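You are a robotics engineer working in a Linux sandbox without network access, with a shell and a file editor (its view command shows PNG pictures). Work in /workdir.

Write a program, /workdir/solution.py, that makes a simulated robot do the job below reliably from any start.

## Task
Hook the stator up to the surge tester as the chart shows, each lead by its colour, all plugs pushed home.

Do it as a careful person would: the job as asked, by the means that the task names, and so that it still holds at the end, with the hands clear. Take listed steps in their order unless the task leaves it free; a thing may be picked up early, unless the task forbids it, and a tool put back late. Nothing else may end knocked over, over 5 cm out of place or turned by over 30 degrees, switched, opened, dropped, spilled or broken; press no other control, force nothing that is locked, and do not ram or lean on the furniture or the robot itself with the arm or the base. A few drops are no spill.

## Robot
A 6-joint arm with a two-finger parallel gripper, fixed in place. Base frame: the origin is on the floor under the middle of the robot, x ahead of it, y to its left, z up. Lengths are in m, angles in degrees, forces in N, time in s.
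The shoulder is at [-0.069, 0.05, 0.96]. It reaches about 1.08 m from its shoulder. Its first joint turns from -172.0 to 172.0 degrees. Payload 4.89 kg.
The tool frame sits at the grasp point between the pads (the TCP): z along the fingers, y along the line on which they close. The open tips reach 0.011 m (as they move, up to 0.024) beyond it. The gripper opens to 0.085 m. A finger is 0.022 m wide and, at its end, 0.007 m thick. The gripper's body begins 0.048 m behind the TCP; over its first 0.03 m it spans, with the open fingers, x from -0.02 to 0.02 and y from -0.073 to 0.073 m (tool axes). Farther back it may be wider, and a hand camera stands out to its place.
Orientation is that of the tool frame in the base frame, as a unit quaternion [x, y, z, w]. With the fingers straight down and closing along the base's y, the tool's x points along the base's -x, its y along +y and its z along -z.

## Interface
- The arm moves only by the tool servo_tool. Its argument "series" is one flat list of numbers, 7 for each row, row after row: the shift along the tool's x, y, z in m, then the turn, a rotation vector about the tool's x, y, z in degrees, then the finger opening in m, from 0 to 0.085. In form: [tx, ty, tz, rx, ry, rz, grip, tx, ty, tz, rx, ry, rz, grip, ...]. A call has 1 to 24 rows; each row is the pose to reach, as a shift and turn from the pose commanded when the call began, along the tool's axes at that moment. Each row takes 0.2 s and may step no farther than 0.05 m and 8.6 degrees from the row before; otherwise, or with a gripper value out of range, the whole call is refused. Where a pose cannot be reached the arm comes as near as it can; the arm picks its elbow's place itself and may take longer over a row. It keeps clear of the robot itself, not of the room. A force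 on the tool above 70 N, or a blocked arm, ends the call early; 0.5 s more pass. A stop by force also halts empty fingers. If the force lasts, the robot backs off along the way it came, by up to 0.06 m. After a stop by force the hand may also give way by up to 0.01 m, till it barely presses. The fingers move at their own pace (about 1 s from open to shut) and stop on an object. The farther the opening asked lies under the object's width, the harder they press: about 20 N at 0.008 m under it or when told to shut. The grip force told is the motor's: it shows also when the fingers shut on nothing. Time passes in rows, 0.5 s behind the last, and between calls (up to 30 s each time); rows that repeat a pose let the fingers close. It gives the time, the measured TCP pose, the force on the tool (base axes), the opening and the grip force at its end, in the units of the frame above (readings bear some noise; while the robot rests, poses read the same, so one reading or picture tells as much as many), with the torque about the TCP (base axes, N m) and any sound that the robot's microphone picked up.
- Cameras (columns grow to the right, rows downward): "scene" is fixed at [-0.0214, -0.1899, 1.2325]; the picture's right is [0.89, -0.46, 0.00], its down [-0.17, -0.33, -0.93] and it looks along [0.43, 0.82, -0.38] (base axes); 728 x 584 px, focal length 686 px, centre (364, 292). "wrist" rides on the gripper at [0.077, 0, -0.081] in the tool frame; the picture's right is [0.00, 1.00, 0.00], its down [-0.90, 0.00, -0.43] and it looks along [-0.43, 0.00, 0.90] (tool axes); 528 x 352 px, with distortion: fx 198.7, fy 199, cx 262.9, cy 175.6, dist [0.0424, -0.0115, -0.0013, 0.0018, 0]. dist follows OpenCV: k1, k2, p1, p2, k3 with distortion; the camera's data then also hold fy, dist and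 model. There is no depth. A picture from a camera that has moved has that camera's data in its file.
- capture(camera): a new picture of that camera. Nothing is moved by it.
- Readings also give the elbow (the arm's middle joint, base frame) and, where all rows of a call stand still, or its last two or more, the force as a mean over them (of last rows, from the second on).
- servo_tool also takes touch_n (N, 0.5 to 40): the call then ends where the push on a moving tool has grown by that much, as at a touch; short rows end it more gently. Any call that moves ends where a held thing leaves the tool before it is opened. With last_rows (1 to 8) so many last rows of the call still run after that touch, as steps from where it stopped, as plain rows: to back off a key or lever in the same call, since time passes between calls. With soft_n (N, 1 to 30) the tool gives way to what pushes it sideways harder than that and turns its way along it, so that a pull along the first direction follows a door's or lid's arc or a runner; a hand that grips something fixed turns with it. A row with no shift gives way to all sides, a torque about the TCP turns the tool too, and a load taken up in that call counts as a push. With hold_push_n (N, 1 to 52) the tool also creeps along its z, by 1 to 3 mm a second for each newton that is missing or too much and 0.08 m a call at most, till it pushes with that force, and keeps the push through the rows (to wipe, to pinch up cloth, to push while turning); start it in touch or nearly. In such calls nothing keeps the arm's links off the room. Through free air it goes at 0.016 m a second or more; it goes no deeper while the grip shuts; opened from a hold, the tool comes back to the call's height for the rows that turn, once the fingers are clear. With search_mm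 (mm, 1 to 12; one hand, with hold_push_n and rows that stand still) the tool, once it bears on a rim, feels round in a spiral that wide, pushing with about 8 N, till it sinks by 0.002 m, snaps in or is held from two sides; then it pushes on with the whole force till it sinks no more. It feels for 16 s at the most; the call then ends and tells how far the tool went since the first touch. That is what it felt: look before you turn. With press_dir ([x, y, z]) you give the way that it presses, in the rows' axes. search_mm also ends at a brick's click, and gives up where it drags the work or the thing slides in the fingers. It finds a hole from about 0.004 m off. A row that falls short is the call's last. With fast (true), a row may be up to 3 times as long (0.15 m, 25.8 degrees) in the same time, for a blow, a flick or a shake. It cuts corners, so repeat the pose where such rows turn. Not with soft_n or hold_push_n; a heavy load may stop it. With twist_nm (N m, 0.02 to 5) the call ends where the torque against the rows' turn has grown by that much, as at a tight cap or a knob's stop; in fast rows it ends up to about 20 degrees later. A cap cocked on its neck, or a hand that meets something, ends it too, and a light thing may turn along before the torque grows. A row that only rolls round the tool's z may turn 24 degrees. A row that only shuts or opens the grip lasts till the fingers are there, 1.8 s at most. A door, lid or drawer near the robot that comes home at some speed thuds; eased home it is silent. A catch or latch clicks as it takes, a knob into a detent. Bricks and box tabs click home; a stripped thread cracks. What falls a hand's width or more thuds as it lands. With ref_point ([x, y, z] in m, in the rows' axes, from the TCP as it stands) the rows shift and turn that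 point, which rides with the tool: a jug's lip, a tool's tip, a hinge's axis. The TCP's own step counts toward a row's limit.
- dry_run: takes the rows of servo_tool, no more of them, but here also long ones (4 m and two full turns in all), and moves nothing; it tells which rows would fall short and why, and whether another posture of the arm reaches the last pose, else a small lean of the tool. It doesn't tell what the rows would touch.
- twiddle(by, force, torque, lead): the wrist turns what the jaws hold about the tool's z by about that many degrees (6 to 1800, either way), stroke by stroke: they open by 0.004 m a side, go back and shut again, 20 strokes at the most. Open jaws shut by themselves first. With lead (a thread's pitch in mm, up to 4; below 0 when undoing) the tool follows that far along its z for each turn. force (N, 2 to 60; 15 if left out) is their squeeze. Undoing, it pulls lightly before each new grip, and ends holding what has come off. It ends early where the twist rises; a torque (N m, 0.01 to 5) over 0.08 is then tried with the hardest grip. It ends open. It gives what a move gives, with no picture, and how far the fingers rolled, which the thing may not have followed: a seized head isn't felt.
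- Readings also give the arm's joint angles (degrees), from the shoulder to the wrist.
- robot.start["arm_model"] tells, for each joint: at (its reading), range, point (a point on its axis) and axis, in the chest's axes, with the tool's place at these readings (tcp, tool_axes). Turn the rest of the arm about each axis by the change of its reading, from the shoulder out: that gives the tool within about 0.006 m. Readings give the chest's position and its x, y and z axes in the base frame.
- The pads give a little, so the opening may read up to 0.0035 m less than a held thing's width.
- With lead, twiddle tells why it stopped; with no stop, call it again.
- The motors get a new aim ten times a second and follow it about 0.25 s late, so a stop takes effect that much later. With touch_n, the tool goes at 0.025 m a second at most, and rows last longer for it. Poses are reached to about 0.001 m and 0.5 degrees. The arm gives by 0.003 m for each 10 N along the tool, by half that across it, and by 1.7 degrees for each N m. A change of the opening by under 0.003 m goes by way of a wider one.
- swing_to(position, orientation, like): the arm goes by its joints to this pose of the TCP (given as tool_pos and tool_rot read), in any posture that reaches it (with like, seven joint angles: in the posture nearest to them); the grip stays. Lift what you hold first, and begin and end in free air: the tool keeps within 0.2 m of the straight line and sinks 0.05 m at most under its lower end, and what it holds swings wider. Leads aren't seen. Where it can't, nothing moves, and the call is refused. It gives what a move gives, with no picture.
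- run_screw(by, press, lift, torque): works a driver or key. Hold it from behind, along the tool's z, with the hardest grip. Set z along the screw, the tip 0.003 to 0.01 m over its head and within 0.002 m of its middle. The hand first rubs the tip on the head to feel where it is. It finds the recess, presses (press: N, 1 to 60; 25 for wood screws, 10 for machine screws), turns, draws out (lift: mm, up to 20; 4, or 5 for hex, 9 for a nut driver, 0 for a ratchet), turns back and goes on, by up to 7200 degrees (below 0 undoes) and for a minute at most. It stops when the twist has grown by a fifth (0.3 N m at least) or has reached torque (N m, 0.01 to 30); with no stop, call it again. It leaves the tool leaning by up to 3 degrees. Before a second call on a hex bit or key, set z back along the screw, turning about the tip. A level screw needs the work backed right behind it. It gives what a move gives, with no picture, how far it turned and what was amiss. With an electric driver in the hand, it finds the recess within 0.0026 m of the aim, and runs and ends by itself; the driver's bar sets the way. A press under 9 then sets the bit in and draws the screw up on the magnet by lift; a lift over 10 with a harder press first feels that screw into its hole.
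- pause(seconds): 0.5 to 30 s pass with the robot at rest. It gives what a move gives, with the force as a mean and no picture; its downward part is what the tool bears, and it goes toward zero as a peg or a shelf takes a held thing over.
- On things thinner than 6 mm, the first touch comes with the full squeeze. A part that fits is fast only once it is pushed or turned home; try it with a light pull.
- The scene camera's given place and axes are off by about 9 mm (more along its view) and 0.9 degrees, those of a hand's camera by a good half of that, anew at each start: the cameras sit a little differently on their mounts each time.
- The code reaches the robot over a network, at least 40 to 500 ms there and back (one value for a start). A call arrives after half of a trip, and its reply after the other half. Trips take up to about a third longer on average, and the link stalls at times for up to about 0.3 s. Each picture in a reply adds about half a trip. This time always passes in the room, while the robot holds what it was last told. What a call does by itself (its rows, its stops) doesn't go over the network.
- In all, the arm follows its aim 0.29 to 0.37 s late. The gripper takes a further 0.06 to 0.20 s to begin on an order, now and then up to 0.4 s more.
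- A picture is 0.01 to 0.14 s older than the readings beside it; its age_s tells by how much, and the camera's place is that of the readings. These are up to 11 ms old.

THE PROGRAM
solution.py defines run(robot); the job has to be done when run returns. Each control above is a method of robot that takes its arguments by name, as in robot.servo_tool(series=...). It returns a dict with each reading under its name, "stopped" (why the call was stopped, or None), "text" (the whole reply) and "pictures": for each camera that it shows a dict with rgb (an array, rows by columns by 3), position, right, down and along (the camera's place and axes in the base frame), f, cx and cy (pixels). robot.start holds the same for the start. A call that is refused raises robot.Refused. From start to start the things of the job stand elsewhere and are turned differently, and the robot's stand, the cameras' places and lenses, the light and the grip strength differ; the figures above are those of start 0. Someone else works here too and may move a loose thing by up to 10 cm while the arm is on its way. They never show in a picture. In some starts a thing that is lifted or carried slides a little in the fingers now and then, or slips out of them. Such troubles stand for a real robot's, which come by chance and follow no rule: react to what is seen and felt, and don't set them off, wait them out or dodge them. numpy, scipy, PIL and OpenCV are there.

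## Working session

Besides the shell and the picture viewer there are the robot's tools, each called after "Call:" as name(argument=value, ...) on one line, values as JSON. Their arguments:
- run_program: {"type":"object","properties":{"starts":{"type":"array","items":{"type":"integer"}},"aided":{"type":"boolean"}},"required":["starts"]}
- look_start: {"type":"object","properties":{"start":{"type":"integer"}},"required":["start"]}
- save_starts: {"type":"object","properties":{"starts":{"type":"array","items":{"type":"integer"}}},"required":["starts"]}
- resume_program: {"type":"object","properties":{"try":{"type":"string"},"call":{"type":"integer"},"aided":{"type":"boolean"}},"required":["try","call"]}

Start 0 reads:
time_s: 0.0
tool_pos: [0.1372, 0.5678, 1.0689]
tool_rot: [0.0, 1.0, 0.0, 0.0]
force: [-0.1, -0.6, 0.1]
wrist_torque: [0.01, -0.02, -0.02]
grip_width: 0.0853
grip_force: 0.1
joint angles: [68.7, 9.6, 0.0, 90.4, 100.0, 90.0, 68.7]
elbow: [0.0799, 0.0684, 1.38]
chest position: [-0.0001, 0.0001, 0.96]
chest axes: [[1.0, 0.0, 0.0], [0.0, 1.0, 0.0], [0.0, 0.0, 1.0]]
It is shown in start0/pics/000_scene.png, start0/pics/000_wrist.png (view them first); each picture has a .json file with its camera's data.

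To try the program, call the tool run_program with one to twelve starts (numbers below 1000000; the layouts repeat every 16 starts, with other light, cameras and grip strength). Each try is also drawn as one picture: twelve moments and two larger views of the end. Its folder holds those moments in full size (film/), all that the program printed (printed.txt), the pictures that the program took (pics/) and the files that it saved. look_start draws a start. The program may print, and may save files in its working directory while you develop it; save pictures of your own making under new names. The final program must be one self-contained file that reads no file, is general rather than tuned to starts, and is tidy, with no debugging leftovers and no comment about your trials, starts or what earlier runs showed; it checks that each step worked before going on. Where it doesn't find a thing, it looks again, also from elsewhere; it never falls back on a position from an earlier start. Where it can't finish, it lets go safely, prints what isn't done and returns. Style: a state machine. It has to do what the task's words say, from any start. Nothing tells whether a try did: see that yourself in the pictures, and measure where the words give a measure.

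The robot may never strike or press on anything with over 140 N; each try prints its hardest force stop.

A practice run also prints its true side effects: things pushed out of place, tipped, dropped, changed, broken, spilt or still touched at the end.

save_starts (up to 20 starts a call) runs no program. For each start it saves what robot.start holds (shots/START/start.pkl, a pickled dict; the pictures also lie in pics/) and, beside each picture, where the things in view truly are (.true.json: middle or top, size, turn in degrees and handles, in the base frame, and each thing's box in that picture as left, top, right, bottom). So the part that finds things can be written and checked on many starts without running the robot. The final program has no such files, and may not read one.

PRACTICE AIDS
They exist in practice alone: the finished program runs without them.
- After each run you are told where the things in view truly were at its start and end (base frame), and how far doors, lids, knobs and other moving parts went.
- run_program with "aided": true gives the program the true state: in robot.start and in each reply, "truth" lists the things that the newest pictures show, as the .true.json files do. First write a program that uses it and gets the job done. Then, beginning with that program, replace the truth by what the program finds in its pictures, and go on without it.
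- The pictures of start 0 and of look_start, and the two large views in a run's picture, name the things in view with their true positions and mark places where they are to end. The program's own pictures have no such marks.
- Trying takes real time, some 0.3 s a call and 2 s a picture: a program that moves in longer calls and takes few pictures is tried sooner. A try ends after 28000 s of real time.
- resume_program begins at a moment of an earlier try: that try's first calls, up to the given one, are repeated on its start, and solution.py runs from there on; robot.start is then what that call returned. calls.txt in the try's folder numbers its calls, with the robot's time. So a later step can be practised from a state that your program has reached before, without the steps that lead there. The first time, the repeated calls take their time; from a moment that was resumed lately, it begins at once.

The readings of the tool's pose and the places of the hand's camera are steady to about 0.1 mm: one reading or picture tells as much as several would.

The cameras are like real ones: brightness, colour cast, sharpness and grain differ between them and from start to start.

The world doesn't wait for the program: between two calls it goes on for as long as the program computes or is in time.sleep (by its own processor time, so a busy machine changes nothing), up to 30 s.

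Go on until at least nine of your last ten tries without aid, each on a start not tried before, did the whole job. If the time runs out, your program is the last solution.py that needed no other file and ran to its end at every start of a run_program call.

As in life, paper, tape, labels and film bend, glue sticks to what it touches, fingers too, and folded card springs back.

```bash
cd /workdir; ls -laR . | head -50; cat start0/pics/*.json
```

```text
.:
total 16
drwxr-xr-x  4 agent agent 4096 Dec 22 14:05 .
drwxr-xr-x 22 root  root  4096 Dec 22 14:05 ..
drwxr-xr-x  2 agent agent 4096 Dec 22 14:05 pics
drwxr-xr-x  3 agent agent 4096 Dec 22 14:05 start0

./pics:
total 8
drwxr-xr-x 2 agent agent 4096 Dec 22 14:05 .
drwxr-xr-x 4 agent agent 4096 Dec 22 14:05 ..

./start0:
total 12
drwxr-xr-x 3 agent agent 4096 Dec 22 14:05 .
drwxr-xr-x 4 agent agent 4096 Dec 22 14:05 ..
drwxr-xr-x 2 agent agent 4096 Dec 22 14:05 pics

./start0/pics:
total 788
drwxr-xr-x 2 agent agent   4096 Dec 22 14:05 .
drwxr-xr-x 3 agent agent   4096 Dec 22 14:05 ..
-rw-r--r-- 1 agent agent    200 Jan  1  1970 000_scene.json
-rw-r--r-- 1 agent agent 545503 Jan  1  1970 000_scene.png
-rw-r--r-- 1 agent agent    274 Jan  1  1970 000_wrist.json
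-rw-r--r-- 1 agent agent 241181 Jan  1  1970 000_wrist.png
{"position": [-0.0214, -0.1899, 1.2325], "right": [0.8873, -0.4611, 0.0], "down": [-0.1731, -0.3331, -0.9269], "along": [0.4274, 0.8224, -0.3754], "f": 685.6, "cx": 364.0, "cy": 292.0, "age_s": 0.025}{"position": [0.0593, 0.5682, 1.1502], "right": [0.0002, 1.0, 0.0004], "down": [0.9026, -0.0003, 0.4306], "along": [0.4306, 0.0003, -0.9026], "f": 198.7, "cx": 262.9, "cy": 175.6, "fy": 199.0, "dist": [0.0424, -0.0115, -0.0013, 0.0018, 0], "model": "radial", "age_s": 0.042}
```

View /workdir/start0/pics/000_scene.png

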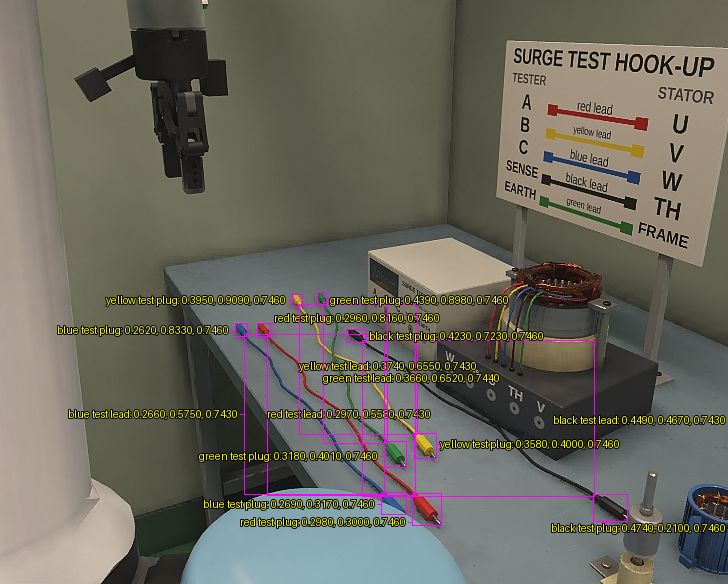

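View /workdir/start0/pics/000_wrist.png

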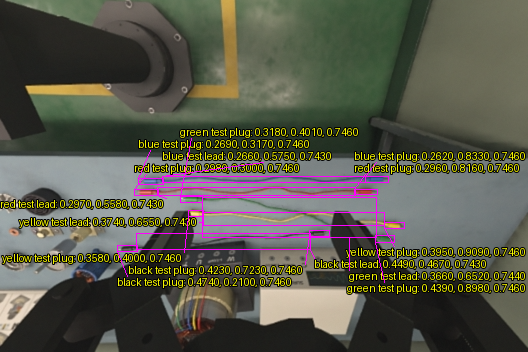

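Call:
save_starts(starts=[0,1,2,3,4,5,6,7,8,9,10,11,12,13,14,15])

```text
shots/0: start.pkl, pics/000_scene.true.json, pics/000_wrist.true.json
shots/1: start.pkl, pics/000_scene.true.json, pics/000_wrist.true.json
shots/2: start.pkl, pics/000_scene.true.json, pics/000_wrist.true.json
shots/3: start.pkl, pics/000_scene.true.json, pics/000_wrist.true.json
shots/4: start.pkl, pics/000_scene.true.json, pics/000_wrist.true.json
shots/5: start.pkl, pics/000_scene.true.json, pics/000_wrist.true.json
shots/6: start.pkl, pics/000_scene.true.json, pics/000_wrist.true.json
shots/7: start.pkl, pics/000_scene.true.json, pics/000_wrist.true.json
shots/8: start.pkl, pics/000_scene.true.json, pics/000_wrist.true.json
shots/9: start.pkl, pics/000_scene.true.json, pics/000_wrist.true.json
shots/10: start.pkl, pics/000_scene.true.json, pics/000_wrist.true.json
shots/11: start.pkl, pics/000_scene.true.json, pics/000_wrist.true.json
shots/12: start.pkl, pics/000_scene.true.json, pics/000_wrist.true.json
shots/13: start.pkl, pics/000_scene.true.json, pics/000_wrist.true.json
shots/14: start.pkl, pics/000_scene.true.json, pics/000_wrist.true.json
shots/15: start.pkl, pics/000_scene.true.json, pics/000_wrist.true.json
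```

```bash
cd /workdir; ls -R shots | head -30; nproc; free -g; python3 -c "import cv2,scipy,numpy,PIL,sys;print(cv2.__version__,scipy.__version__,numpy.__version__,PIL.__version__,sys.version)"; pip list 2>/dev/null; fc-list | head
```

```text
shots:
0
1
10
11
12
13
14
15
2
3
4
5
6
7
8
9

shots/0:
pics
start.pkl

shots/0/pics:
000_scene.json
000_scene.png
000_scene.true.json
000_wrist.json
000_wrist.png
000_wrist.true.json

2
               total        used        free      shared  buff/cache   available
Mem:               3           0           3           0           0           3
Swap:              0           0           0
4.12.0 1.16.1 2.3.5 12.3.0 3.13.15 (main, Aug  5 2026, 12:25:43) [GCC 15.3.0]bash: fc-list: command not found
```

```bash
cd /workdir; python3 -c "
import pickle
d=pickle.load(open('shots/0/start.pkl','rb'))
for k,v in d.items():
    if k=='pictures':
        for c,p in v.items(): print(c,{a:(b if a!='rgb' else b.shape) for a,b in p.items()})
    else: print(k,':',v)
"; cat shots/0/pics/000_scene.true.json; echo; cat shots/0/pics/000_wrist.true.json
```

```text
stopped : None
text : time_s: 0.0
tool_pos: [0.1372, 0.5678, 1.0689]
tool_rot: [0.0, 1.0, 0.0, 0.0]
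force: [-0.1, -0.6, 0.1]
wrist_torque: [0.01, -0.02, -0.02]
grip_width: 0.0853
grip_force: 0.1
joint angles: [68.7, 9.6, 0.0, 90.4, 100.0, 90.0, 68.7]
elbow: [0.0799, 0.0684, 1.38]
chest position: [-0.0001, 0.0001, 0.96]
chest axes: [[1.0, 0.0, 0.0], [0.0, 1.0, 0.0], [0.0, 0.0, 1.0]]
time_s : 0.0
tool_pos : [0.1372, 0.5678, 1.0689]
tool_rot : [0.0, 1.0, 0.0, 0.0]
force : [-0.1, -0.6, 0.1]
wrist_torque : [0.01, -0.02, -0.02]
grip_width : 0.0853
grip_force : 0.1
joint angles : [68.7, 9.6, 0.0, 90.4, 100.0, 90.0, 68.7]
elbow : [0.0799, 0.0684, 1.38]
chest position : [-0.0001, 0.0001, 0.96]
chest axes : [[1.0, 0.0, 0.0], [0.0, 1.0, 0.0], [0.0, 0.0, 1.0]]
scene {'position': array([-0.0214, -0.1899,  1.2325]), 'right': array([ 0.8873, -0.4611,  0.    ]), 'down': array([-0.1731, -0.3331, -0.9269]), 'along': array([ 0.4274,  0.8224, -0.3754]), 'f': 685.6, 'cx': 364.0, 'cy': 292.0, 'age_s': 0.025, 'rgb': (584, 728, 3)}
wrist {'position': array([0.0593, 0.5682, 1.1502]), 'right': array([2.e-04, 1.e+00, 4.e-04]), 'down': array([ 9.026e-01, -3.000e-04,  4.306e-01]), 'along': array([ 4.306e-01,  3.000e-04, -9.026e-01]), 'f': 198.7, 'cx': 262.9, 'cy': 175.6, 'fy': 199.0, 'dist': array([ 0.0424, -0.0115, -0.0013,  0.0018,  0.    ]), 'model': 'radial', 'age_s': 0.042, 'rgb': (352, 528, 3)}
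arm_model : {'at': [68.72, 9.61, 0.0, 90.41, 100.03, 90.0, 68.72], 'range': [[-170.0, 170.0], [-95.0, 112.0], [0.0, 0.0], [2.0, 164.0], [-66.0, 273.0], [-170.0, 170.0], [-175.0, 175.0]], 'point': [[0.06, 0.0, 0.0], [-0.0686, 0.0501, 0.0], [-0.0686, 0.0501, 0.0], [0.0792, 0.0687, 0.419], [0.2193, 0.4284, 0.3508], [0.101, 0.4745, 0.3508], [0.1373, 0.5677, 0.2508]], 'axis': [[0.0, 0.0, 1.0], [-0.9318, 0.3629, 0.0], [0.0, 0.0, 0.0], [-0.9318, 0.3629, 0.0], [0.9318, -0.3629, 0.0], [-0.3629, -0.9318, -0.0001], [0.0, 0.0001, -1.0]], 'slides': [False, False, False, False, False, False, False], 'tcp': [0.1373, 0.5677, 0.1088], 'tool_axes': [[-1.0, 0.0, 0.0], [0.0, 1.0, 0.0001], [0.0, 0.0001, -1.0]]}
{"time_s": 0.0, "things": [{"name": "red test lead", "centre": [0.297, 0.558, 0.743], "corners": [[0.296, 0.792, 0.746], [0.298, 0.324, 0.746], [0.298, 0.324, 0.746], [0.296, 0.792, 0.746]], "top_z": 0.746, "box": [267, 334, 415, 495]}, {"name": "red test plug", "centre": [0.296, 0.816, 0.746], "size": [0.013, 0.013, 0.052], "yaw": 3.0, "tilt": 90, "foot_top_z": [0.74, 0.753], "box": [257, 323, 270, 336]}, {"name": "red test plug", "centre": [0.298, 0.3, 0.746], "size": [0.013, 0.013, 0.052], "yaw": 7.0, "tilt": 90, "foot_top_z": [0.74, 0.753], "box": [412, 493, 441, 525]}, {"name": "yellow test lead", "centre": [0.374, 0.655, 0.743], "corners": [[0.36, 0.424, 0.746], [0.36, 0.424, 0.746], [0.391, 0.885, 0.746], [0.391, 0.885, 0.746]], "top_z": 0.746, "box": [299, 304, 417, 434]}, {"name": "yellow test plug", "centre": [0.395, 0.909, 0.746], "size": [0.013, 0.013, 0.052], "yaw": -7.0, "tilt": 90, "foot_top_z": [0.74, 0.753], "box": [292, 294, 302, 306]}, {"name": "yellow test plug", "centre": [0.358, 0.4, 0.746], "size": [0.013, 0.013, 0.052], "yaw": 170.0, "tilt": 90, "foot_top_z": [0.74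, 0.753], "box": [414, 433, 436, 458]}, {"name": "blue test lead", "centre": [0.266, 0.575, 0.743], "corners": [[0.262, 0.809, 0.746], [0.269, 0.341, 0.746], [0.269, 0.341, 0.746], [0.262, 0.809, 0.746]], "top_z": 0.746, "box": [244, 334, 384, 494]}, {"name": "blue test plug", "centre": [0.262, 0.833, 0.746], "size": [0.013, 0.013, 0.052], "yaw": 3.0, "tilt": 90, "foot_top_z": [0.74, 0.753], "box": [235, 323, 247, 336]}, {"name": "blue test plug", "centre": [0.269, 0.317, 0.746], "size": [0.013, 0.013, 0.052], "yaw": 172.0, "tilt": 90, "foot_top_z": [0.74, 0.753], "box": [381, 492, 406, 514]}, {"name": "black test lead", "centre": [0.449, 0.467, 0.743], "corners": [[0.425, 0.699, 0.746], [0.471, 0.234, 0.746], [0.471, 0.234, 0.746], [0.425, 0.699, 0.746]], "top_z": 0.746, "box": [362, 340, 594, 496]}, {"name": "black test plug", "centre": [0.423, 0.723, 0.746], "size": [0.013, 0.013, 0.052], "yaw": 8.0, "tilt": 90, "foot_top_z": [0.74, 0.753], "box": [346, 329, 365, 342]}, {"name": "black test plug", "centre": [0.474, 0.21, 0.746], "size": [0.013, 0.013, 0.052], "yaw": 172.0, "tilt": 90, "foot_top_z": [0.74, 0.753], "box": [593, 494, 627, 521]}, {"name": "green test lead", "centre": [0.366, 0.652, 0.744], "corners": [[0.319, 0.425, 0.746], [0.319, 0.425, 0.746], [0.434, 0.875, 0.746], [0.434, 0.875, 0.746]], "top_z": 0.746, "box": [323, 302, 387, 443]}, {"name": "green test plug", "centre": [0.439, 0.898, 0.746], "size": [0.013, 0.013, 0.052], "yaw": 167.0, "tilt": 90, "foot_top_z": [0.739, 0.754], "box": [317, 292, 326, 304]}, {"name": "green test plug", "centre": [0.318, 0.401, 0.746], "size": [0.013, 0.013, 0.052], "yaw": -3.0, "tilt": 90, "foot_top_z": [0.739, 0.754], "box": [384, 441, 406, 467]}]}
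{"time_s": 0.0, "things": [{"name": "red test lead", "centre": [0.297, 0.558, 0.743], "corners": [[0.296, 0.792, 0.746], [0.298, 0.324, 0.746], [0.298, 0.324, 0.746], [0.296, 0.792, 0.746]], "top_z": 0.746, "box": [157, 187, 355, 195]}, {"name": "red test plug", "centre": [0.296, 0.816, 0.746], "size": [0.013, 0.013, 0.052], "yaw": 3.0, "tilt": 90, "foot_top_z": [0.74, 0.753], "box": [354, 189, 377, 194]}, {"name": "red test plug", "centre": [0.298, 0.3, 0.746], "size": [0.013, 0.013, 0.052], "yaw": 7.0, "tilt": 90, "foot_top_z": [0.74, 0.753], "box": [134, 189, 158, 195]}, {"name": "yellow test lead", "centre": [0.374, 0.655, 0.743], "corners": [[0.36, 0.424, 0.746], [0.36, 0.424, 0.746], [0.391, 0.885, 0.746], [0.391, 0.885, 0.746]], "top_z": 0.746, "box": [203, 212, 384, 225]}, {"name": "yellow test plug", "centre": [0.395, 0.909, 0.746], "size": [0.013, 0.013, 0.052], "yaw": -7.0, "tilt": 90, "foot_top_z": [0.74, 0.753], "box": [384, 222, 404, 228]}, {"name": "yellow test plug", "centre": [0.358, 0.4, 0.746], "size": [0.013, 0.013, 0.052], "yaw": 170.0, "tilt": 90, "foot_top_z": [0.74, 0.753], "box": [188, 210, 203, 216]}, {"name": "blue test lead", "centre": [0.266, 0.575, 0.743], "corners": [[0.262, 0.809, 0.746], [0.269, 0.341, 0.746], [0.269, 0.341, 0.746], [0.262, 0.809, 0.746]], "top_z": 0.746, "box": [162, 176, 365, 182]}, {"name": "blue test plug", "centre": [0.262, 0.833, 0.746], "size": [0.013, 0.013, 0.052], "yaw": 3.0, "tilt": 90, "foot_top_z": [0.74, 0.753], "box": [365, 176, 388, 182]}, {"name": "blue test plug", "centre": [0.269, 0.317, 0.746], "size": [0.013, 0.013, 0.052], "yaw": 172.0, "tilt": 90, "foot_top_z": [0.74, 0.753], "box": [138, 178, 163, 184]}, {"name": "black test lead", "centre": [0.449, 0.467, 0.743], "corners": [[0.425, 0.699, 0.746],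 [0.471, 0.234, 0.746], [0.471, 0.234, 0.746], [0.425, 0.699, 0.746]], "top_z": 0.746, "box": [136, 233, 310, 249]}, {"name": "black test plug", "centre": [0.423, 0.723, 0.746], "size": [0.013, 0.013, 0.052], "yaw": 8.0, "tilt": 90, "foot_top_z": [0.74, 0.753], "box": [309, 230, 329, 236]}, {"name": "black test plug", "centre": [0.474, 0.21, 0.746], "size": [0.013, 0.013, 0.052], "yaw": 172.0, "tilt": 90, "foot_top_z": [0.74, 0.753], "box": [117, 245, 137, 251]}, {"name": "green test lead", "centre": [0.366, 0.652, 0.744], "corners": [[0.319, 0.425, 0.746], [0.319, 0.425, 0.746], [0.434, 0.875, 0.746], [0.434, 0.875, 0.746]], "top_z": 0.746, "box": [202, 197, 376, 237]}, {"name": "green test plug", "centre": [0.439, 0.898, 0.746], "size": [0.013, 0.013, 0.052], "yaw": 167.0, "tilt": 90, "foot_top_z": [0.739, 0.754], "box": [375, 235, 394, 242]}, {"name": "green test plug", "centre": [0.318, 0.401, 0.746], "size": [0.013, 0.013, 0.052], "yaw": -3.0, "tilt": 90, "foot_top_z": [0.739, 0.754], "box": [180, 196, 202, 202]}]}
```

```bash
cd /workdir; mkdir -p tmp; python3 -c "
import cv2,numpy as np
for g in range(4):
    ims=[cv2.imread(f'shots/{i}/pics/000_scene.png') for i in range(g*4,g*4+4)]
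    print([i.shape for i in ims])
    cv2.imwrite(f'tmp/sc{g}.png',np.vstack([np.hstack(ims[:2]),np.hstack(ims[2:])]))
"
```

```text
[(584, 728, 3), (584, 728, 3), (584, 728, 3), (584, 728, 3)]
[(584, 728, 3), (584, 728, 3), (584, 728, 3), (584, 728, 3)]
[(584, 728, 3), (584, 728, 3), (584, 728, 3), (584, 728, 3)]
[(584, 728, 3), (584, 728, 3), (584, 728, 3), (584, 728, 3)]
```

View /workdir/tmp/sc0.png

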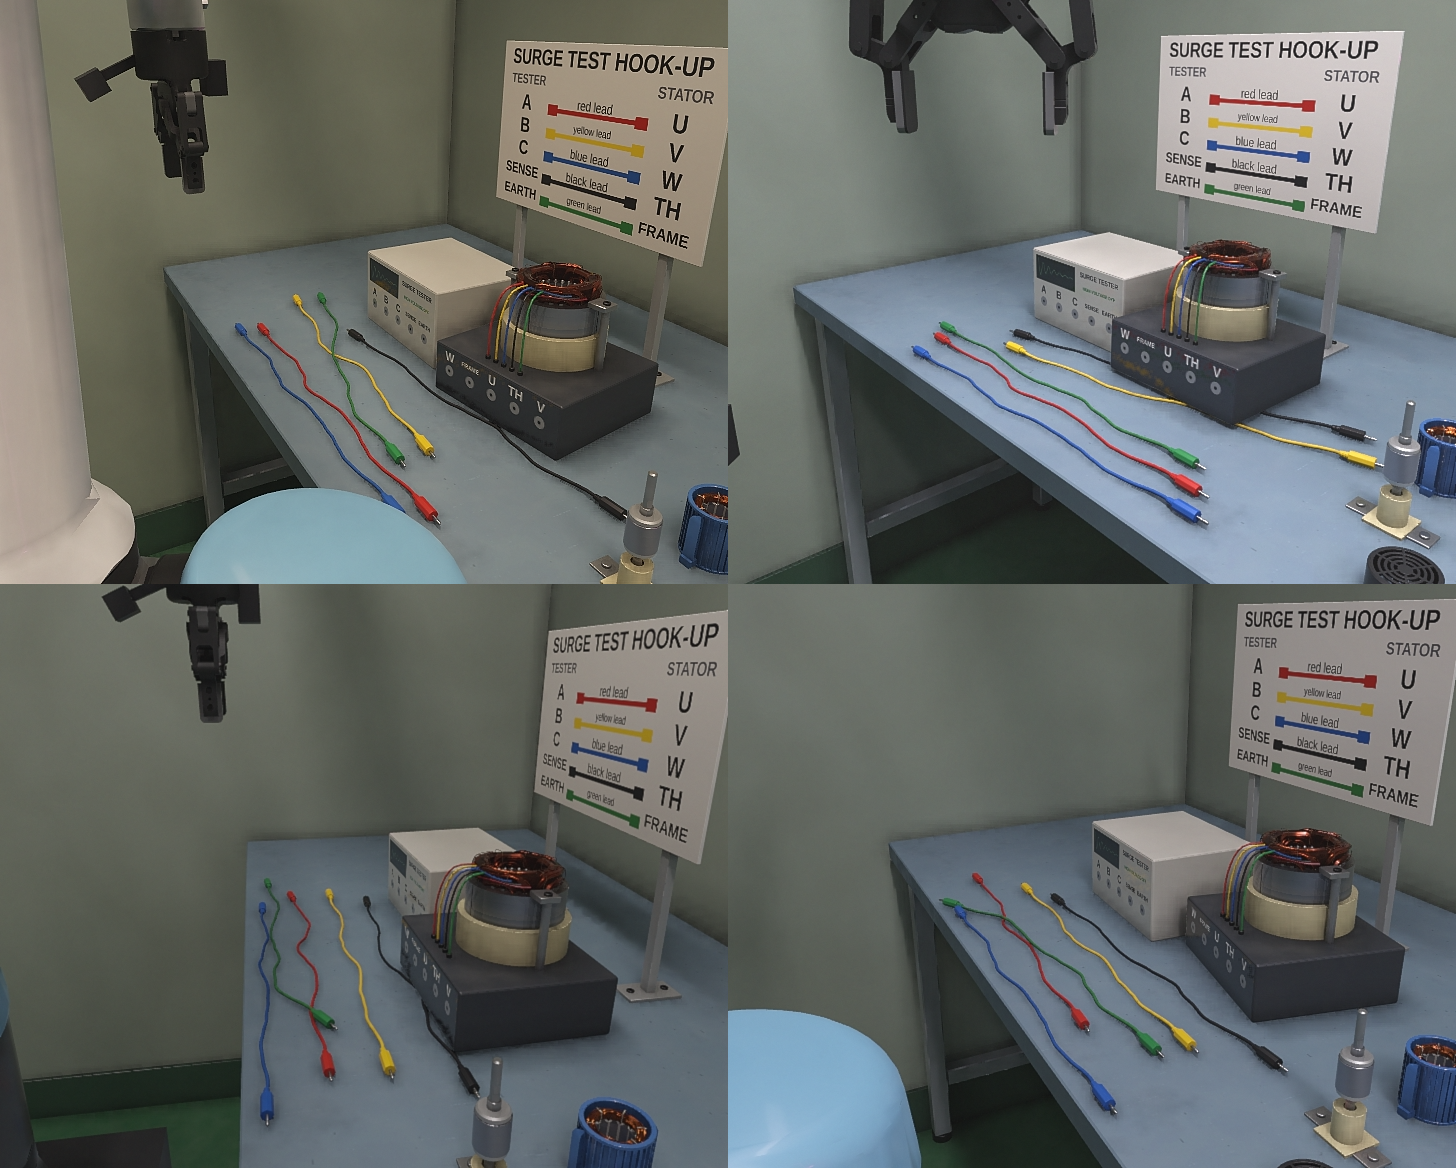

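View /workdir/tmp/sc1.png

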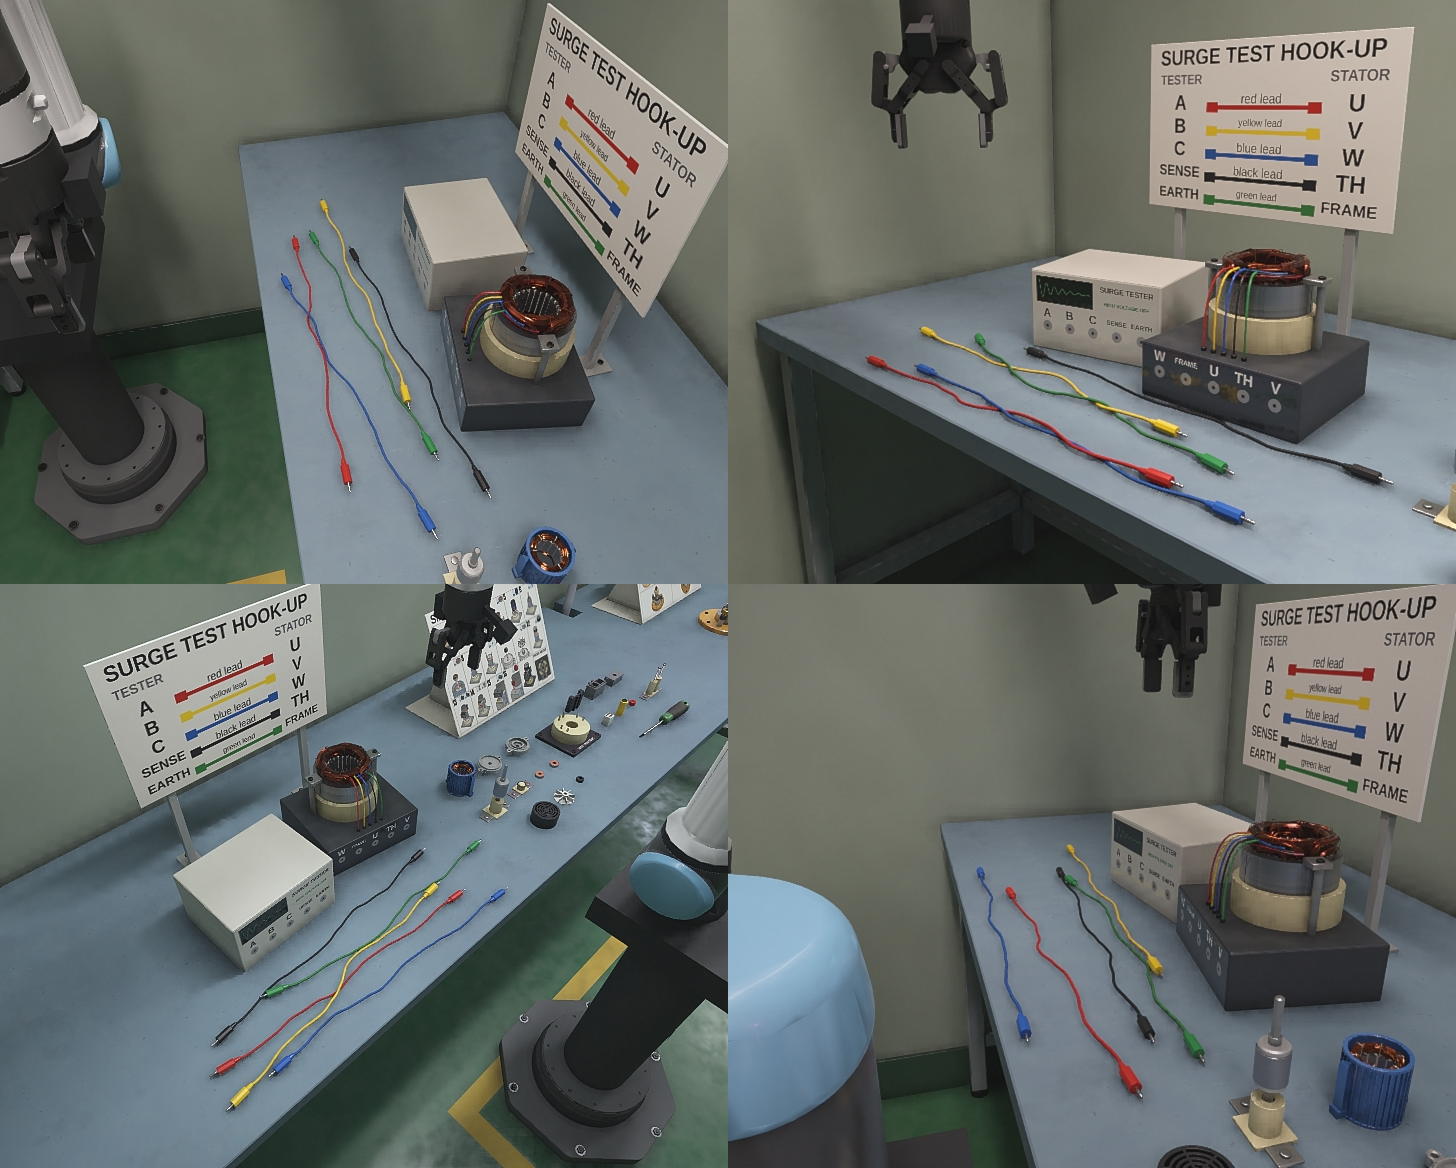

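View /workdir/tmp/sc2.png

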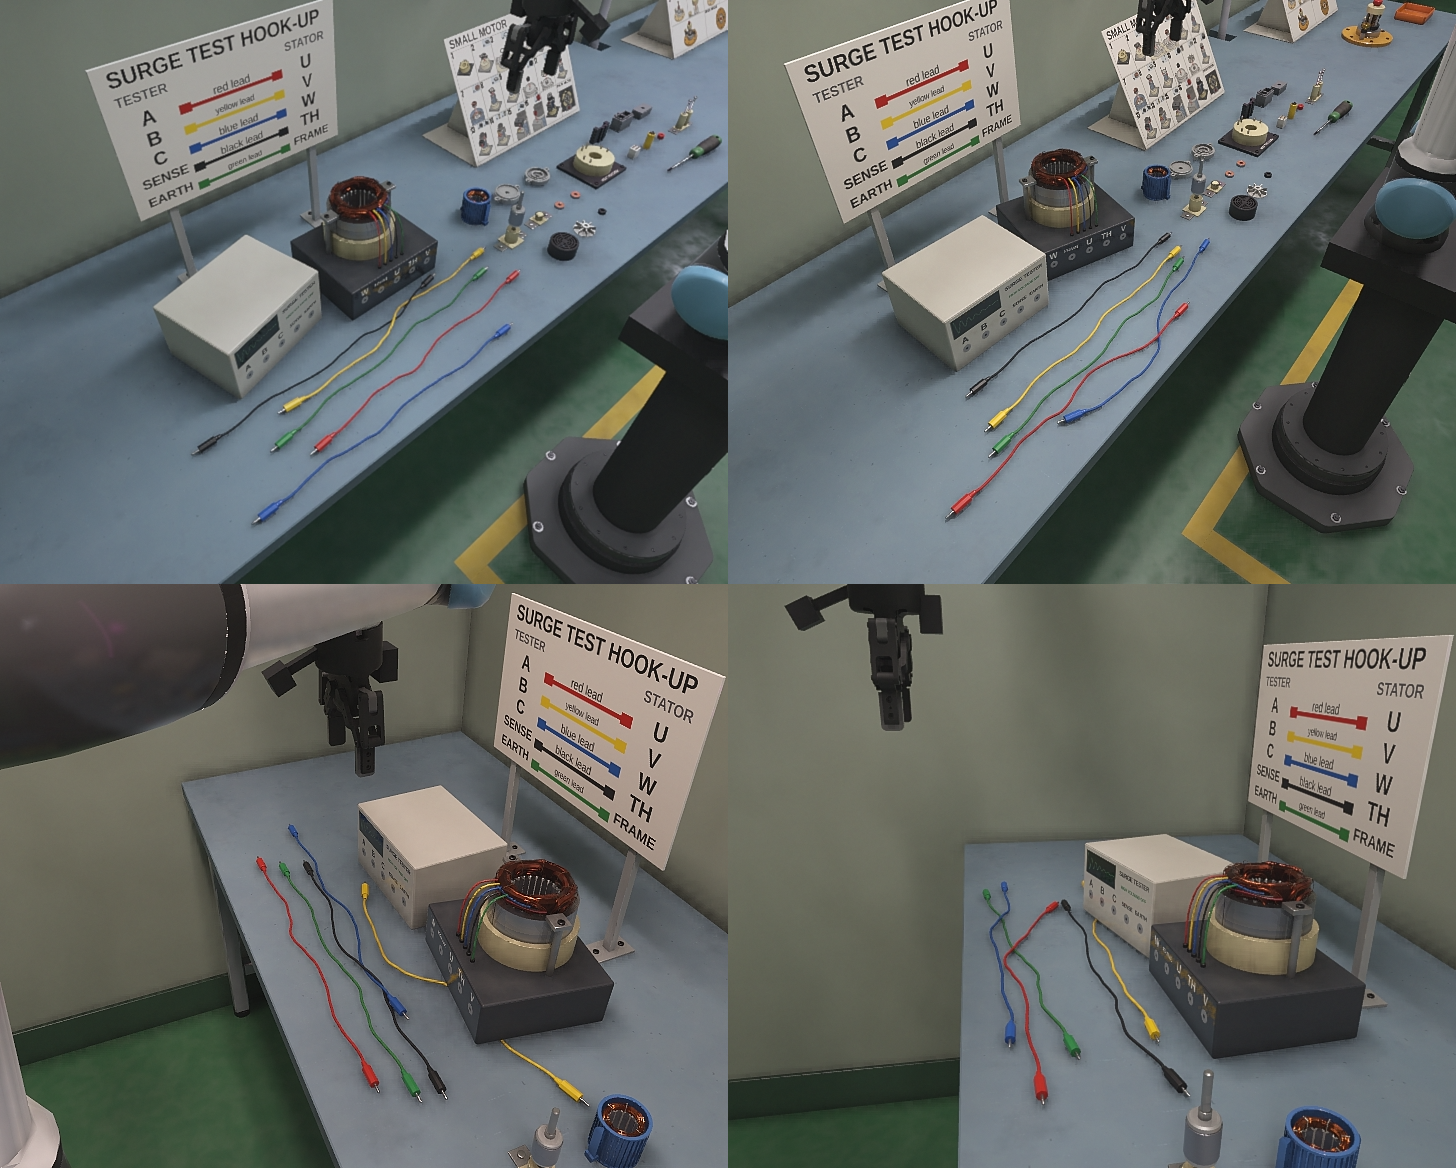

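View /workdir/tmp/sc3.png

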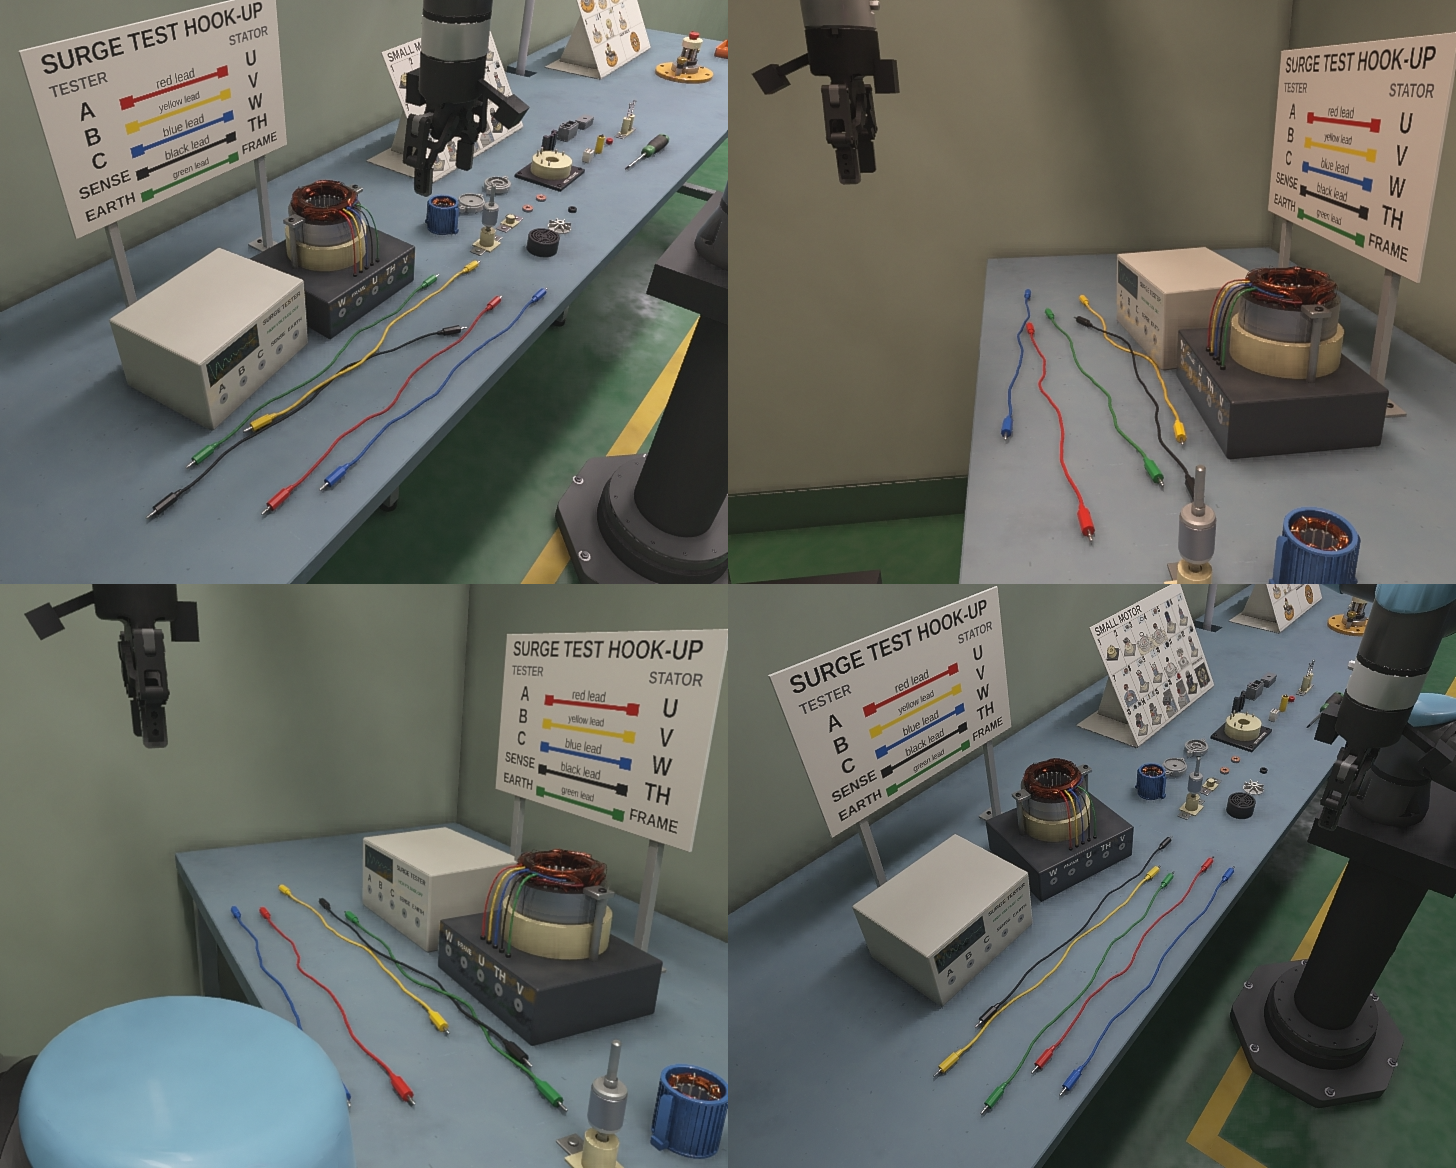

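```bash
cd /workdir; python3 -c "
import pickle,json,numpy as np
for s in range(16):
    d=pickle.load(open(f'shots/{s}/start.pkl','rb'))
    p=d['pictures']['scene'];w=d['pictures']['wrist']
    print(s,'tool',d['tool_pos'],d['tool_rot'],'J',d['joint angles'],'chest',d['chest position'],'scene',p['position'],p['f'],'wrist',w['f'],w['rgb'].shape,w['dist'], np.round(w['position']-d['tool_pos'],4))
    th={}
    for c in ['scene','wrist']:
        t=json.load(open(f'shots/{s}/pics/000_{c}.true.json'))
        for x in t['things']:
            if 'lead' not in x['name']: th[(x['name'],tuple(x['centre']))]=x
    print('   ',' | '.join(f'{k[0][:3]} {k[1][0]:.3f} {k[1][1]:.3f} {k[1][2]:.3f} {v.get(\"yaw\")}' for k,v in sorted(th.items())))
"
```

```text
0 tool [0.1372, 0.5678, 1.0689] [0.0, 1.0, 0.0, 0.0] J [68.7, 9.6, 0.0, 90.4, 100.0, 90.0, 68.7] chest [-0.0001, 0.0001, 0.96] scene [-0.0214 -0.1899  1.2325] 685.6 wrist 198.7 (352, 528, 3) [ 0.0424 -0.0115 -0.0013  0.0018  0.    ] [-0.0779  0.0004  0.0813]
    bla 0.423 0.723 0.746 8.0 | bla 0.474 0.210 0.746 172.0 | blu 0.262 0.833 0.746 3.0 | blu 0.269 0.317 0.746 172.0 | gre 0.318 0.401 0.746 -3.0 | gre 0.439 0.898 0.746 167.0 | red 0.296 0.816 0.746 3.0 | red 0.298 0.300 0.746 7.0 | yel 0.358 0.400 0.746 170.0 | yel 0.395 0.909 0.746 -7.0
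1 tool [-0.0497, -0.558, 1.1289] [0.0, 1.0, 0.0, 0.0] J [-114.7, 8.2, 0.0, 83.2, 91.4, 90.0, -114.7] chest [-0.0001, 0.0, 0.96] scene [-0.501  -0.664   1.1694] 703.4 wrist 198.7 (352, 528, 3) [ 0.0424 -0.0115 -0.0013  0.0018  0.    ] [-0.0767  0.0009  0.0814]
    bla 0.253 -0.915 0.746 0.0 | bla 0.521 -0.474 0.746 -29.0 | blu 0.087 -0.714 0.746 128.0 | blu 0.439 -0.337 0.746 -41.0 | gre 0.180 -0.718 0.746 123.0 | gre 0.541 -0.349 0.746 -42.0 | red 0.129 -0.718 0.746 -40.0 | red 0.494 -0.353 0.746 -42.0 | yel 0.195 -0.910 0.746 148.0 | yel 0.468 -0.472 0.746 -39.0
2 tool [0.2068, 0.4038, 1.0998] [0.0, 1.0, 0.0, 0.0] J [51.8, -11.1, 0.0, 106.3, 95.1, 90.0, 51.8] chest [0.0002, 0.0002, 0.9599] scene [ 0.2454 -0.2978  1.1488] 617.1 wrist 198.7 (352, 528, 3) [ 0.0424 -0.0115 -0.0013  0.0018  0.    ] [-0.076   0.0005  0.0815]
    bla 0.428 0.722 0.746 -4.0 | bla 0.442 0.209 0.746 -178.0 | blu 0.240 0.205 0.746 156.0 | blu 0.245 0.721 0.746 2.0 | gre 0.257 0.850 0.746 6.0 | gre 0.311 0.347 0.746 -153.0 | red 0.297 0.769 0.746 18.0 | red 0.305 0.259 0.746 6.0 | sta 0.533 0.374 0.833 -87.0 | yel 0.367 0.252 0.746 177.0 | yel 0.367 0.768 0.746 2.0
3 tool [-0.0616, 0.5916, 1.0517] [-0.001, 1.0, 0.0, 0.0] J [88.8, 14.3, 0.0, 87.3, 101.6, 90.0, 88.7] chest [0.0, 0.0001, 0.96] scene [ 0.0751 -0.2715  1.1864] 730.2 wrist 198.7 (352, 528, 3) [ 0.0424 -0.0115 -0.0013  0.0018  0.    ] [-0.078   0.0007  0.0813]
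    bla 0.498 0.762 0.746 5.0 | bla 0.522 0.247 0.746 170.0 | blu 0.338 0.263 0.746 172.0 | blu 0.341 0.779 0.746 2.0 | gre 0.338 0.823 0.746 31.0 | gre 0.423 0.323 0.746 -179.0 | red 0.377 0.402 0.746 23.0 | red 0.411 0.918 0.746 2.0 | yel 0.462 0.314 0.746 176.0 | yel 0.471 0.830 0.746 1.0
4 tool [0.3133, -0.4982, 1.1443] [0.0, 1.0, 0.0, 0.0] J [-76.9, 6.9, 0.0, 82.5, 89.4, 90.0, -76.9] chest [-0.0, -0.0002, 0.96] scene [ 0.4846 -0.9299  1.5262] 565.1 wrist 198.7 (352, 528, 3) [ 0.0424 -0.0115 -0.0013  0.0018  0.    ] [-0.0763 -0.0012  0.0814]
    bla 0.661 -0.091 0.746 10.0 | bla 0.733 -0.602 0.746 174.0 | blu 0.517 -0.137 0.746 13.0 | blu 0.641 -0.638 0.746 -167.0 | gre 0.591 -0.022 0.746 13.0 | gre 0.680 -0.531 0.746 128.0 | red 0.548 -0.547 0.746 9.0 | red 0.552 -0.031 0.746 2.0 | yel 0.631 0.078 0.746 5.0 | yel 0.669 -0.437 0.746 177.0
5 tool [0.36, -0.4795, 1.0713] [0.0, 1.0, 0.0, 0.0] J [-71.7, 8.6, 0.0, 91.3, 99.8, 90.0, -71.7] chest [-0.0001, 0.0001, 0.96] scene [-0.4852 -0.6389  1.1194] 726.5 wrist 198.7 (352, 528, 3) [ 0.0424 -0.0115 -0.0013  0.0018  0.    ] [-0.0773 -0.0008  0.0813]
    bla 0.173 -0.921 0.746 130.0 | bla 0.544 -0.562 0.746 -44.0 | blu 0.107 -0.769 0.746 -42.0 | blu 0.477 -0.413 0.746 136.0 | gre 0.197 -0.772 0.746 126.0 | gre 0.609 -0.471 0.746 -71.0 | red 0.170 -0.713 0.747 160.0 | red 0.513 -0.333 0.746 -40.0 | sur 0.603 -0.694 0.803 -122.0 | yel 0.281 -0.733 0.747 -63.0 | yel 0.647 -0.381 0.746 -41.0
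6 tool [0.5473, 0.1214, 1.0762] [0.0, 1.0, 0.0, 0.0] J [-1.5, -0.3, 0.0, 100.1, 99.8, 90.0, -1.5] chest [0.0001, -0.0, 0.96] scene [-0.0084  0.8756  1.5873] 556.2 wrist 198.7 (352, 528, 3) [ 0.0424 -0.0115 -0.0013  0.0018  0.    ] [-0.0776 -0.0011  0.0813]
    bla 0.425 0.766 0.746 9.0 | bla 0.482 0.253 0.746 173.0 | blu 0.304 0.214 0.746 175.0 | blu 0.323 0.729 0.746 4.0 | gre 0.420 0.148 0.746 157.0 | gre 0.433 0.661 0.746 -15.0 | red 0.358 0.277 0.746 12.0 | red 0.380 0.794 0.746 -3.0 | sma 0.460 0.025 0.807 -90.0 | yel 0.327 0.805 0.746 -173.0 | yel 0.401 0.300 0.746 7.0
7 tool [0.4405, 0.453, 1.0882] [0.0, 1.0, 0.0, 0.0] J [36.9, 11.8, 0.0, 84.9, 96.7, 90.0, 36.8] chest [0.0001, 0.0001, 0.9598] scene [ 0.1477 -0.2664  1.131 ] 645.2 wrist 198.7 (352, 528, 3) [ 0.0424 -0.0115 -0.0013  0.0018  0.    ] [-0.0768 -0.001   0.0814]
    bla 0.366 0.291 0.746 168.0 | bla 0.398 0.806 0.746 -3.0 | blu 0.241 0.327 0.746 169.0 | blu 0.260 0.843 0.746 0.0 | gre 0.401 0.246 0.746 116.0 | gre 0.405 0.759 0.746 11.0 | red 0.294 0.728 0.746 6.0 | red 0.321 0.212 0.746 9.0 | sta 0.576 0.399 0.831 -99.0 | yel 0.428 0.420 0.746 173.0 | yel 0.451 0.935 0.746 0.0
8 tool [0.4537, 0.14, 1.1278] [0.0, 1.0, 0.0, 0.0] J [0.9, -13.1, 0.0, 103.7, 90.6, 90.0, 0.8] chest [0.0, -0.0001, 0.9601] scene [-0.0399  0.9015  1.5473] 571.3 wrist 198.7 (352, 528, 3) [ 0.0424 -0.0115 -0.0013  0.0018  0.    ] [-0.0757  0.0001  0.0814]
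    bla 0.450 0.810 0.746 0.0 | bla 0.485 0.297 0.747 -158.0 | blu 0.302 0.797 0.746 3.0 | blu 0.306 0.281 0.746 172.0 | gre 0.379 0.715 0.746 8.0 | gre 0.432 0.202 0.746 174.0 | red 0.336 0.672 0.746 8.0 | red 0.385 0.158 0.746 12.0 | sma 0.460 0.075 0.807 -90.0 | yel 0.424 0.669 0.747 175.0 | yel 0.475 0.162 0.746 6.0
9 tool [0.5591, 0.1636, 1.0993] [0.0, 1.0, 0.0, 0.0] J [3.4, 2.5, 0.0, 93.9, 96.3, 90.0, 3.3] chest [0.0001, 0.0002, 0.9601] scene [-0.0064  1.1093  1.5133] 572.2 wrist 198.7 (352, 528, 3) [ 0.0424 -0.0115 -0.0013  0.0018  0.    ] [-0.0766 -0.0009  0.0814]
    bla 0.454 0.258 0.746 164.0 | bla 0.485 0.773 0.746 -2.0 | blu 0.329 0.722 0.746 -25.0 | blu 0.377 0.226 0.746 149.0 | gre 0.381 0.826 0.746 2.0 | gre 0.388 0.311 0.746 164.0 | red 0.316 0.417 0.747 -7.0 | red 0.360 0.926 0.746 0.0 | sma 0.460 0.125 0.807 -90.0 | yel 0.413 0.284 0.746 177.0 | yel 0.417 0.799 0.746 2.0
10 tool [0.3983, 0.4646, 1.1017] [0.0, 1.0, 0.0, 0.0] J [40.4, 9.3, 0.0, 85.9, 95.2, 90.0, 40.4] chest [0.0, 0.0, 0.9601] scene [ 0.1375 -0.2058  1.439 ] 666.4 wrist 198.7 (352, 528, 3) [ 0.0424 -0.0115 -0.0013  0.0018  0.    ] [-0.0759 -0.0012  0.0814]
    bla 0.417 0.229 0.746 -1.0 | bla 0.418 0.740 0.746 178.0 | blu 0.425 0.364 0.747 -24.0 | blu 0.432 0.875 0.746 2.0 | gre 0.377 0.754 0.746 3.0 | gre 0.385 0.238 0.746 166.0 | red 0.343 0.270 0.746 6.0 | red 0.343 0.786 0.746 3.0 | sta 0.604 0.357 0.833 -99.0 | yel 0.488 0.636 0.746 -22.0 | yel 0.564 0.153 0.746 16.0
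11 tool [0.2161, 0.4676, 1.1052] [0.0, 1.0, 0.0, 0.0] J [55.8, -2.1, 0.0, 97.6, 95.5, 90.0, 55.8] chest [-0.0001, 0.0001, 0.96] scene [ 0.2939 -0.2412  1.161 ] 615.6 wrist 198.7 (352, 528, 3) [ 0.0424 -0.0115 -0.0013  0.0018  0.    ] [-0.0772  0.0011  0.0814]
    bla 0.448 0.784 0.746 8.0 | bla 0.490 0.271 0.746 -172.0 | blu 0.323 0.387 0.746 -5.0 | blu 0.344 0.898 0.746 -180.0 | gre 0.308 0.860 0.746 7.0 | gre 0.392 0.351 0.746 176.0 | red 0.348 0.284 0.746 179.0 | red 0.424 0.778 0.746 -33.0 | yel 0.492 0.369 0.746 1.0 | yel 0.502 0.882 0.746 178.0
12 tool [0.3543, 0.5155, 1.0542] [0.0, 1.0, 0.0, 0.0] J [47.3, 12.8, 0.0, 88.6, 101.5, 90.0, 47.3] chest [-0.0, 0.0, 0.9598] scene [-0.046   1.1697  1.4249] 661.2 wrist 198.7 (352, 528, 3) [ 0.0424 -0.0115 -0.0013  0.0018  0.    ] [-0.0772  0.0015  0.0815]
    bla 0.363 0.442 0.746 141.0 | bla 0.450 0.941 0.746 1.0 | blu 0.300 0.265 0.746 169.0 | blu 0.318 0.780 0.746 0.0 | gre 0.471 0.349 0.746 6.0 | gre 0.474 0.864 0.746 4.0 | red 0.349 0.334 0.746 7.0 | red 0.349 0.850 0.746 3.0 | sta 0.595 0.468 0.831 -92.0 | yel 0.438 0.264 0.746 173.0 | yel 0.457 0.777 0.746 -13.0
13 tool [0.1012, 0.4979, 1.0555] [0.0, 1.0, 0.0, 0.0] J [69.7, -0.1, 0.0, 103.0, 102.9, 90.0, 69.7] chest [0.0001, -0.0001, 0.9601] scene [ 0.2788 -0.2679  1.1414] 630.6 wrist 198.7 (352, 528, 3) [ 0.0424 -0.0115 -0.0013  0.0018  0.    ] [-0.0778 -0.0007  0.0814]
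    bla 0.393 0.761 0.747 25.0 | bla 0.451 0.260 0.746 -179.0 | blu 0.258 0.414 0.746 167.0 | blu 0.303 0.928 0.746 -3.0 | gre 0.338 0.808 0.746 11.0 | gre 0.417 0.298 0.746 176.0 | red 0.300 0.741 0.746 6.0 | red 0.333 0.226 0.746 10.0 | yel 0.409 0.874 0.746 11.0 | yel 0.466 0.372 0.746 -3.0
14 tool [0.1054, 0.4813, 1.0923] [0.0, 1.0, 0.0, 0.0] J [68.5, -3.3, 0.0, 100.6, 97.3, 90.0, 68.5] chest [-0.0001, 0.0, 0.96] scene [ 0.0267 -0.2145  1.1643] 661.9 wrist 198.7 (352, 528, 3) [ 0.0424 -0.0115 -0.0013  0.0018  0.    ] [-0.0763  0.0008  0.0814]
    bla 0.407 0.802 0.746 178.0 | bla 0.445 0.290 0.747 -9.0 | blu 0.240 0.306 0.746 170.0 | blu 0.255 0.822 0.746 1.0 | gre 0.427 0.727 0.746 2.0 | gre 0.433 0.217 0.746 176.0 | red 0.299 0.284 0.746 5.0 | red 0.299 0.800 0.746 3.0 | yel 0.363 0.895 0.746 8.0 | yel 0.398 0.381 0.746 173.0
15 tool [0.0845, 0.4541, 1.0614] [0.0, 1.0, 0.0, 0.0] J [69.8, -6.7, 0.0, 108.3, 101.6, 90.0, 69.8] chest [0.0001, -0.0001, 0.9599] scene [-0.0045  1.146   1.5168] 586.7 wrist 198.7 (352, 528, 3) [ 0.0424 -0.0115 -0.0013  0.0018  0.    ] [-0.0763  0.0007  0.0811]
    bla 0.395 0.314 0.746 20.0 | bla 0.411 0.829 0.746 3.0 | blu 0.243 0.841 0.746 3.0 | blu 0.249 0.325 0.746 172.0 | gre 0.314 0.922 0.746 4.0 | gre 0.337 0.406 0.746 171.0 | red 0.295 0.322 0.746 7.0 | red 0.295 0.838 0.746 3.0 | yel 0.369 0.406 0.746 174.0 | yel 0.402 0.921 0.746 -1.0
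```

```bash
cd /workdir; python3 -c "
import cv2,numpy as np
ims=[cv2.imread(f'shots/{i}/pics/000_wrist.png') for i in range(16)]
print([i.shape for i in ims])
cv2.imwrite('tmp/w.png',np.vstack([np.hstack(ims[r*3:r*3+3]) for r in range(4)]))
im=cv2.imread('shots/5/pics/000_scene.png')
cv2.imwrite('tmp/z.png',cv2.resize(im[230:540,280:680],None,fx=3.5,fy=3.5,interpolation=cv2.INTER_CUBIC))
"
```

```text
[(352, 528, 3), (352, 528, 3), (352, 528, 3), (352, 528, 3), (352, 528, 3), (352, 528, 3), (352, 528, 3), (352, 528, 3), (352, 528, 3), (352, 528, 3), (352, 528, 3), (352, 528, 3), (352, 528, 3), (352, 528, 3), (352, 528, 3), (352, 528, 3)]
```

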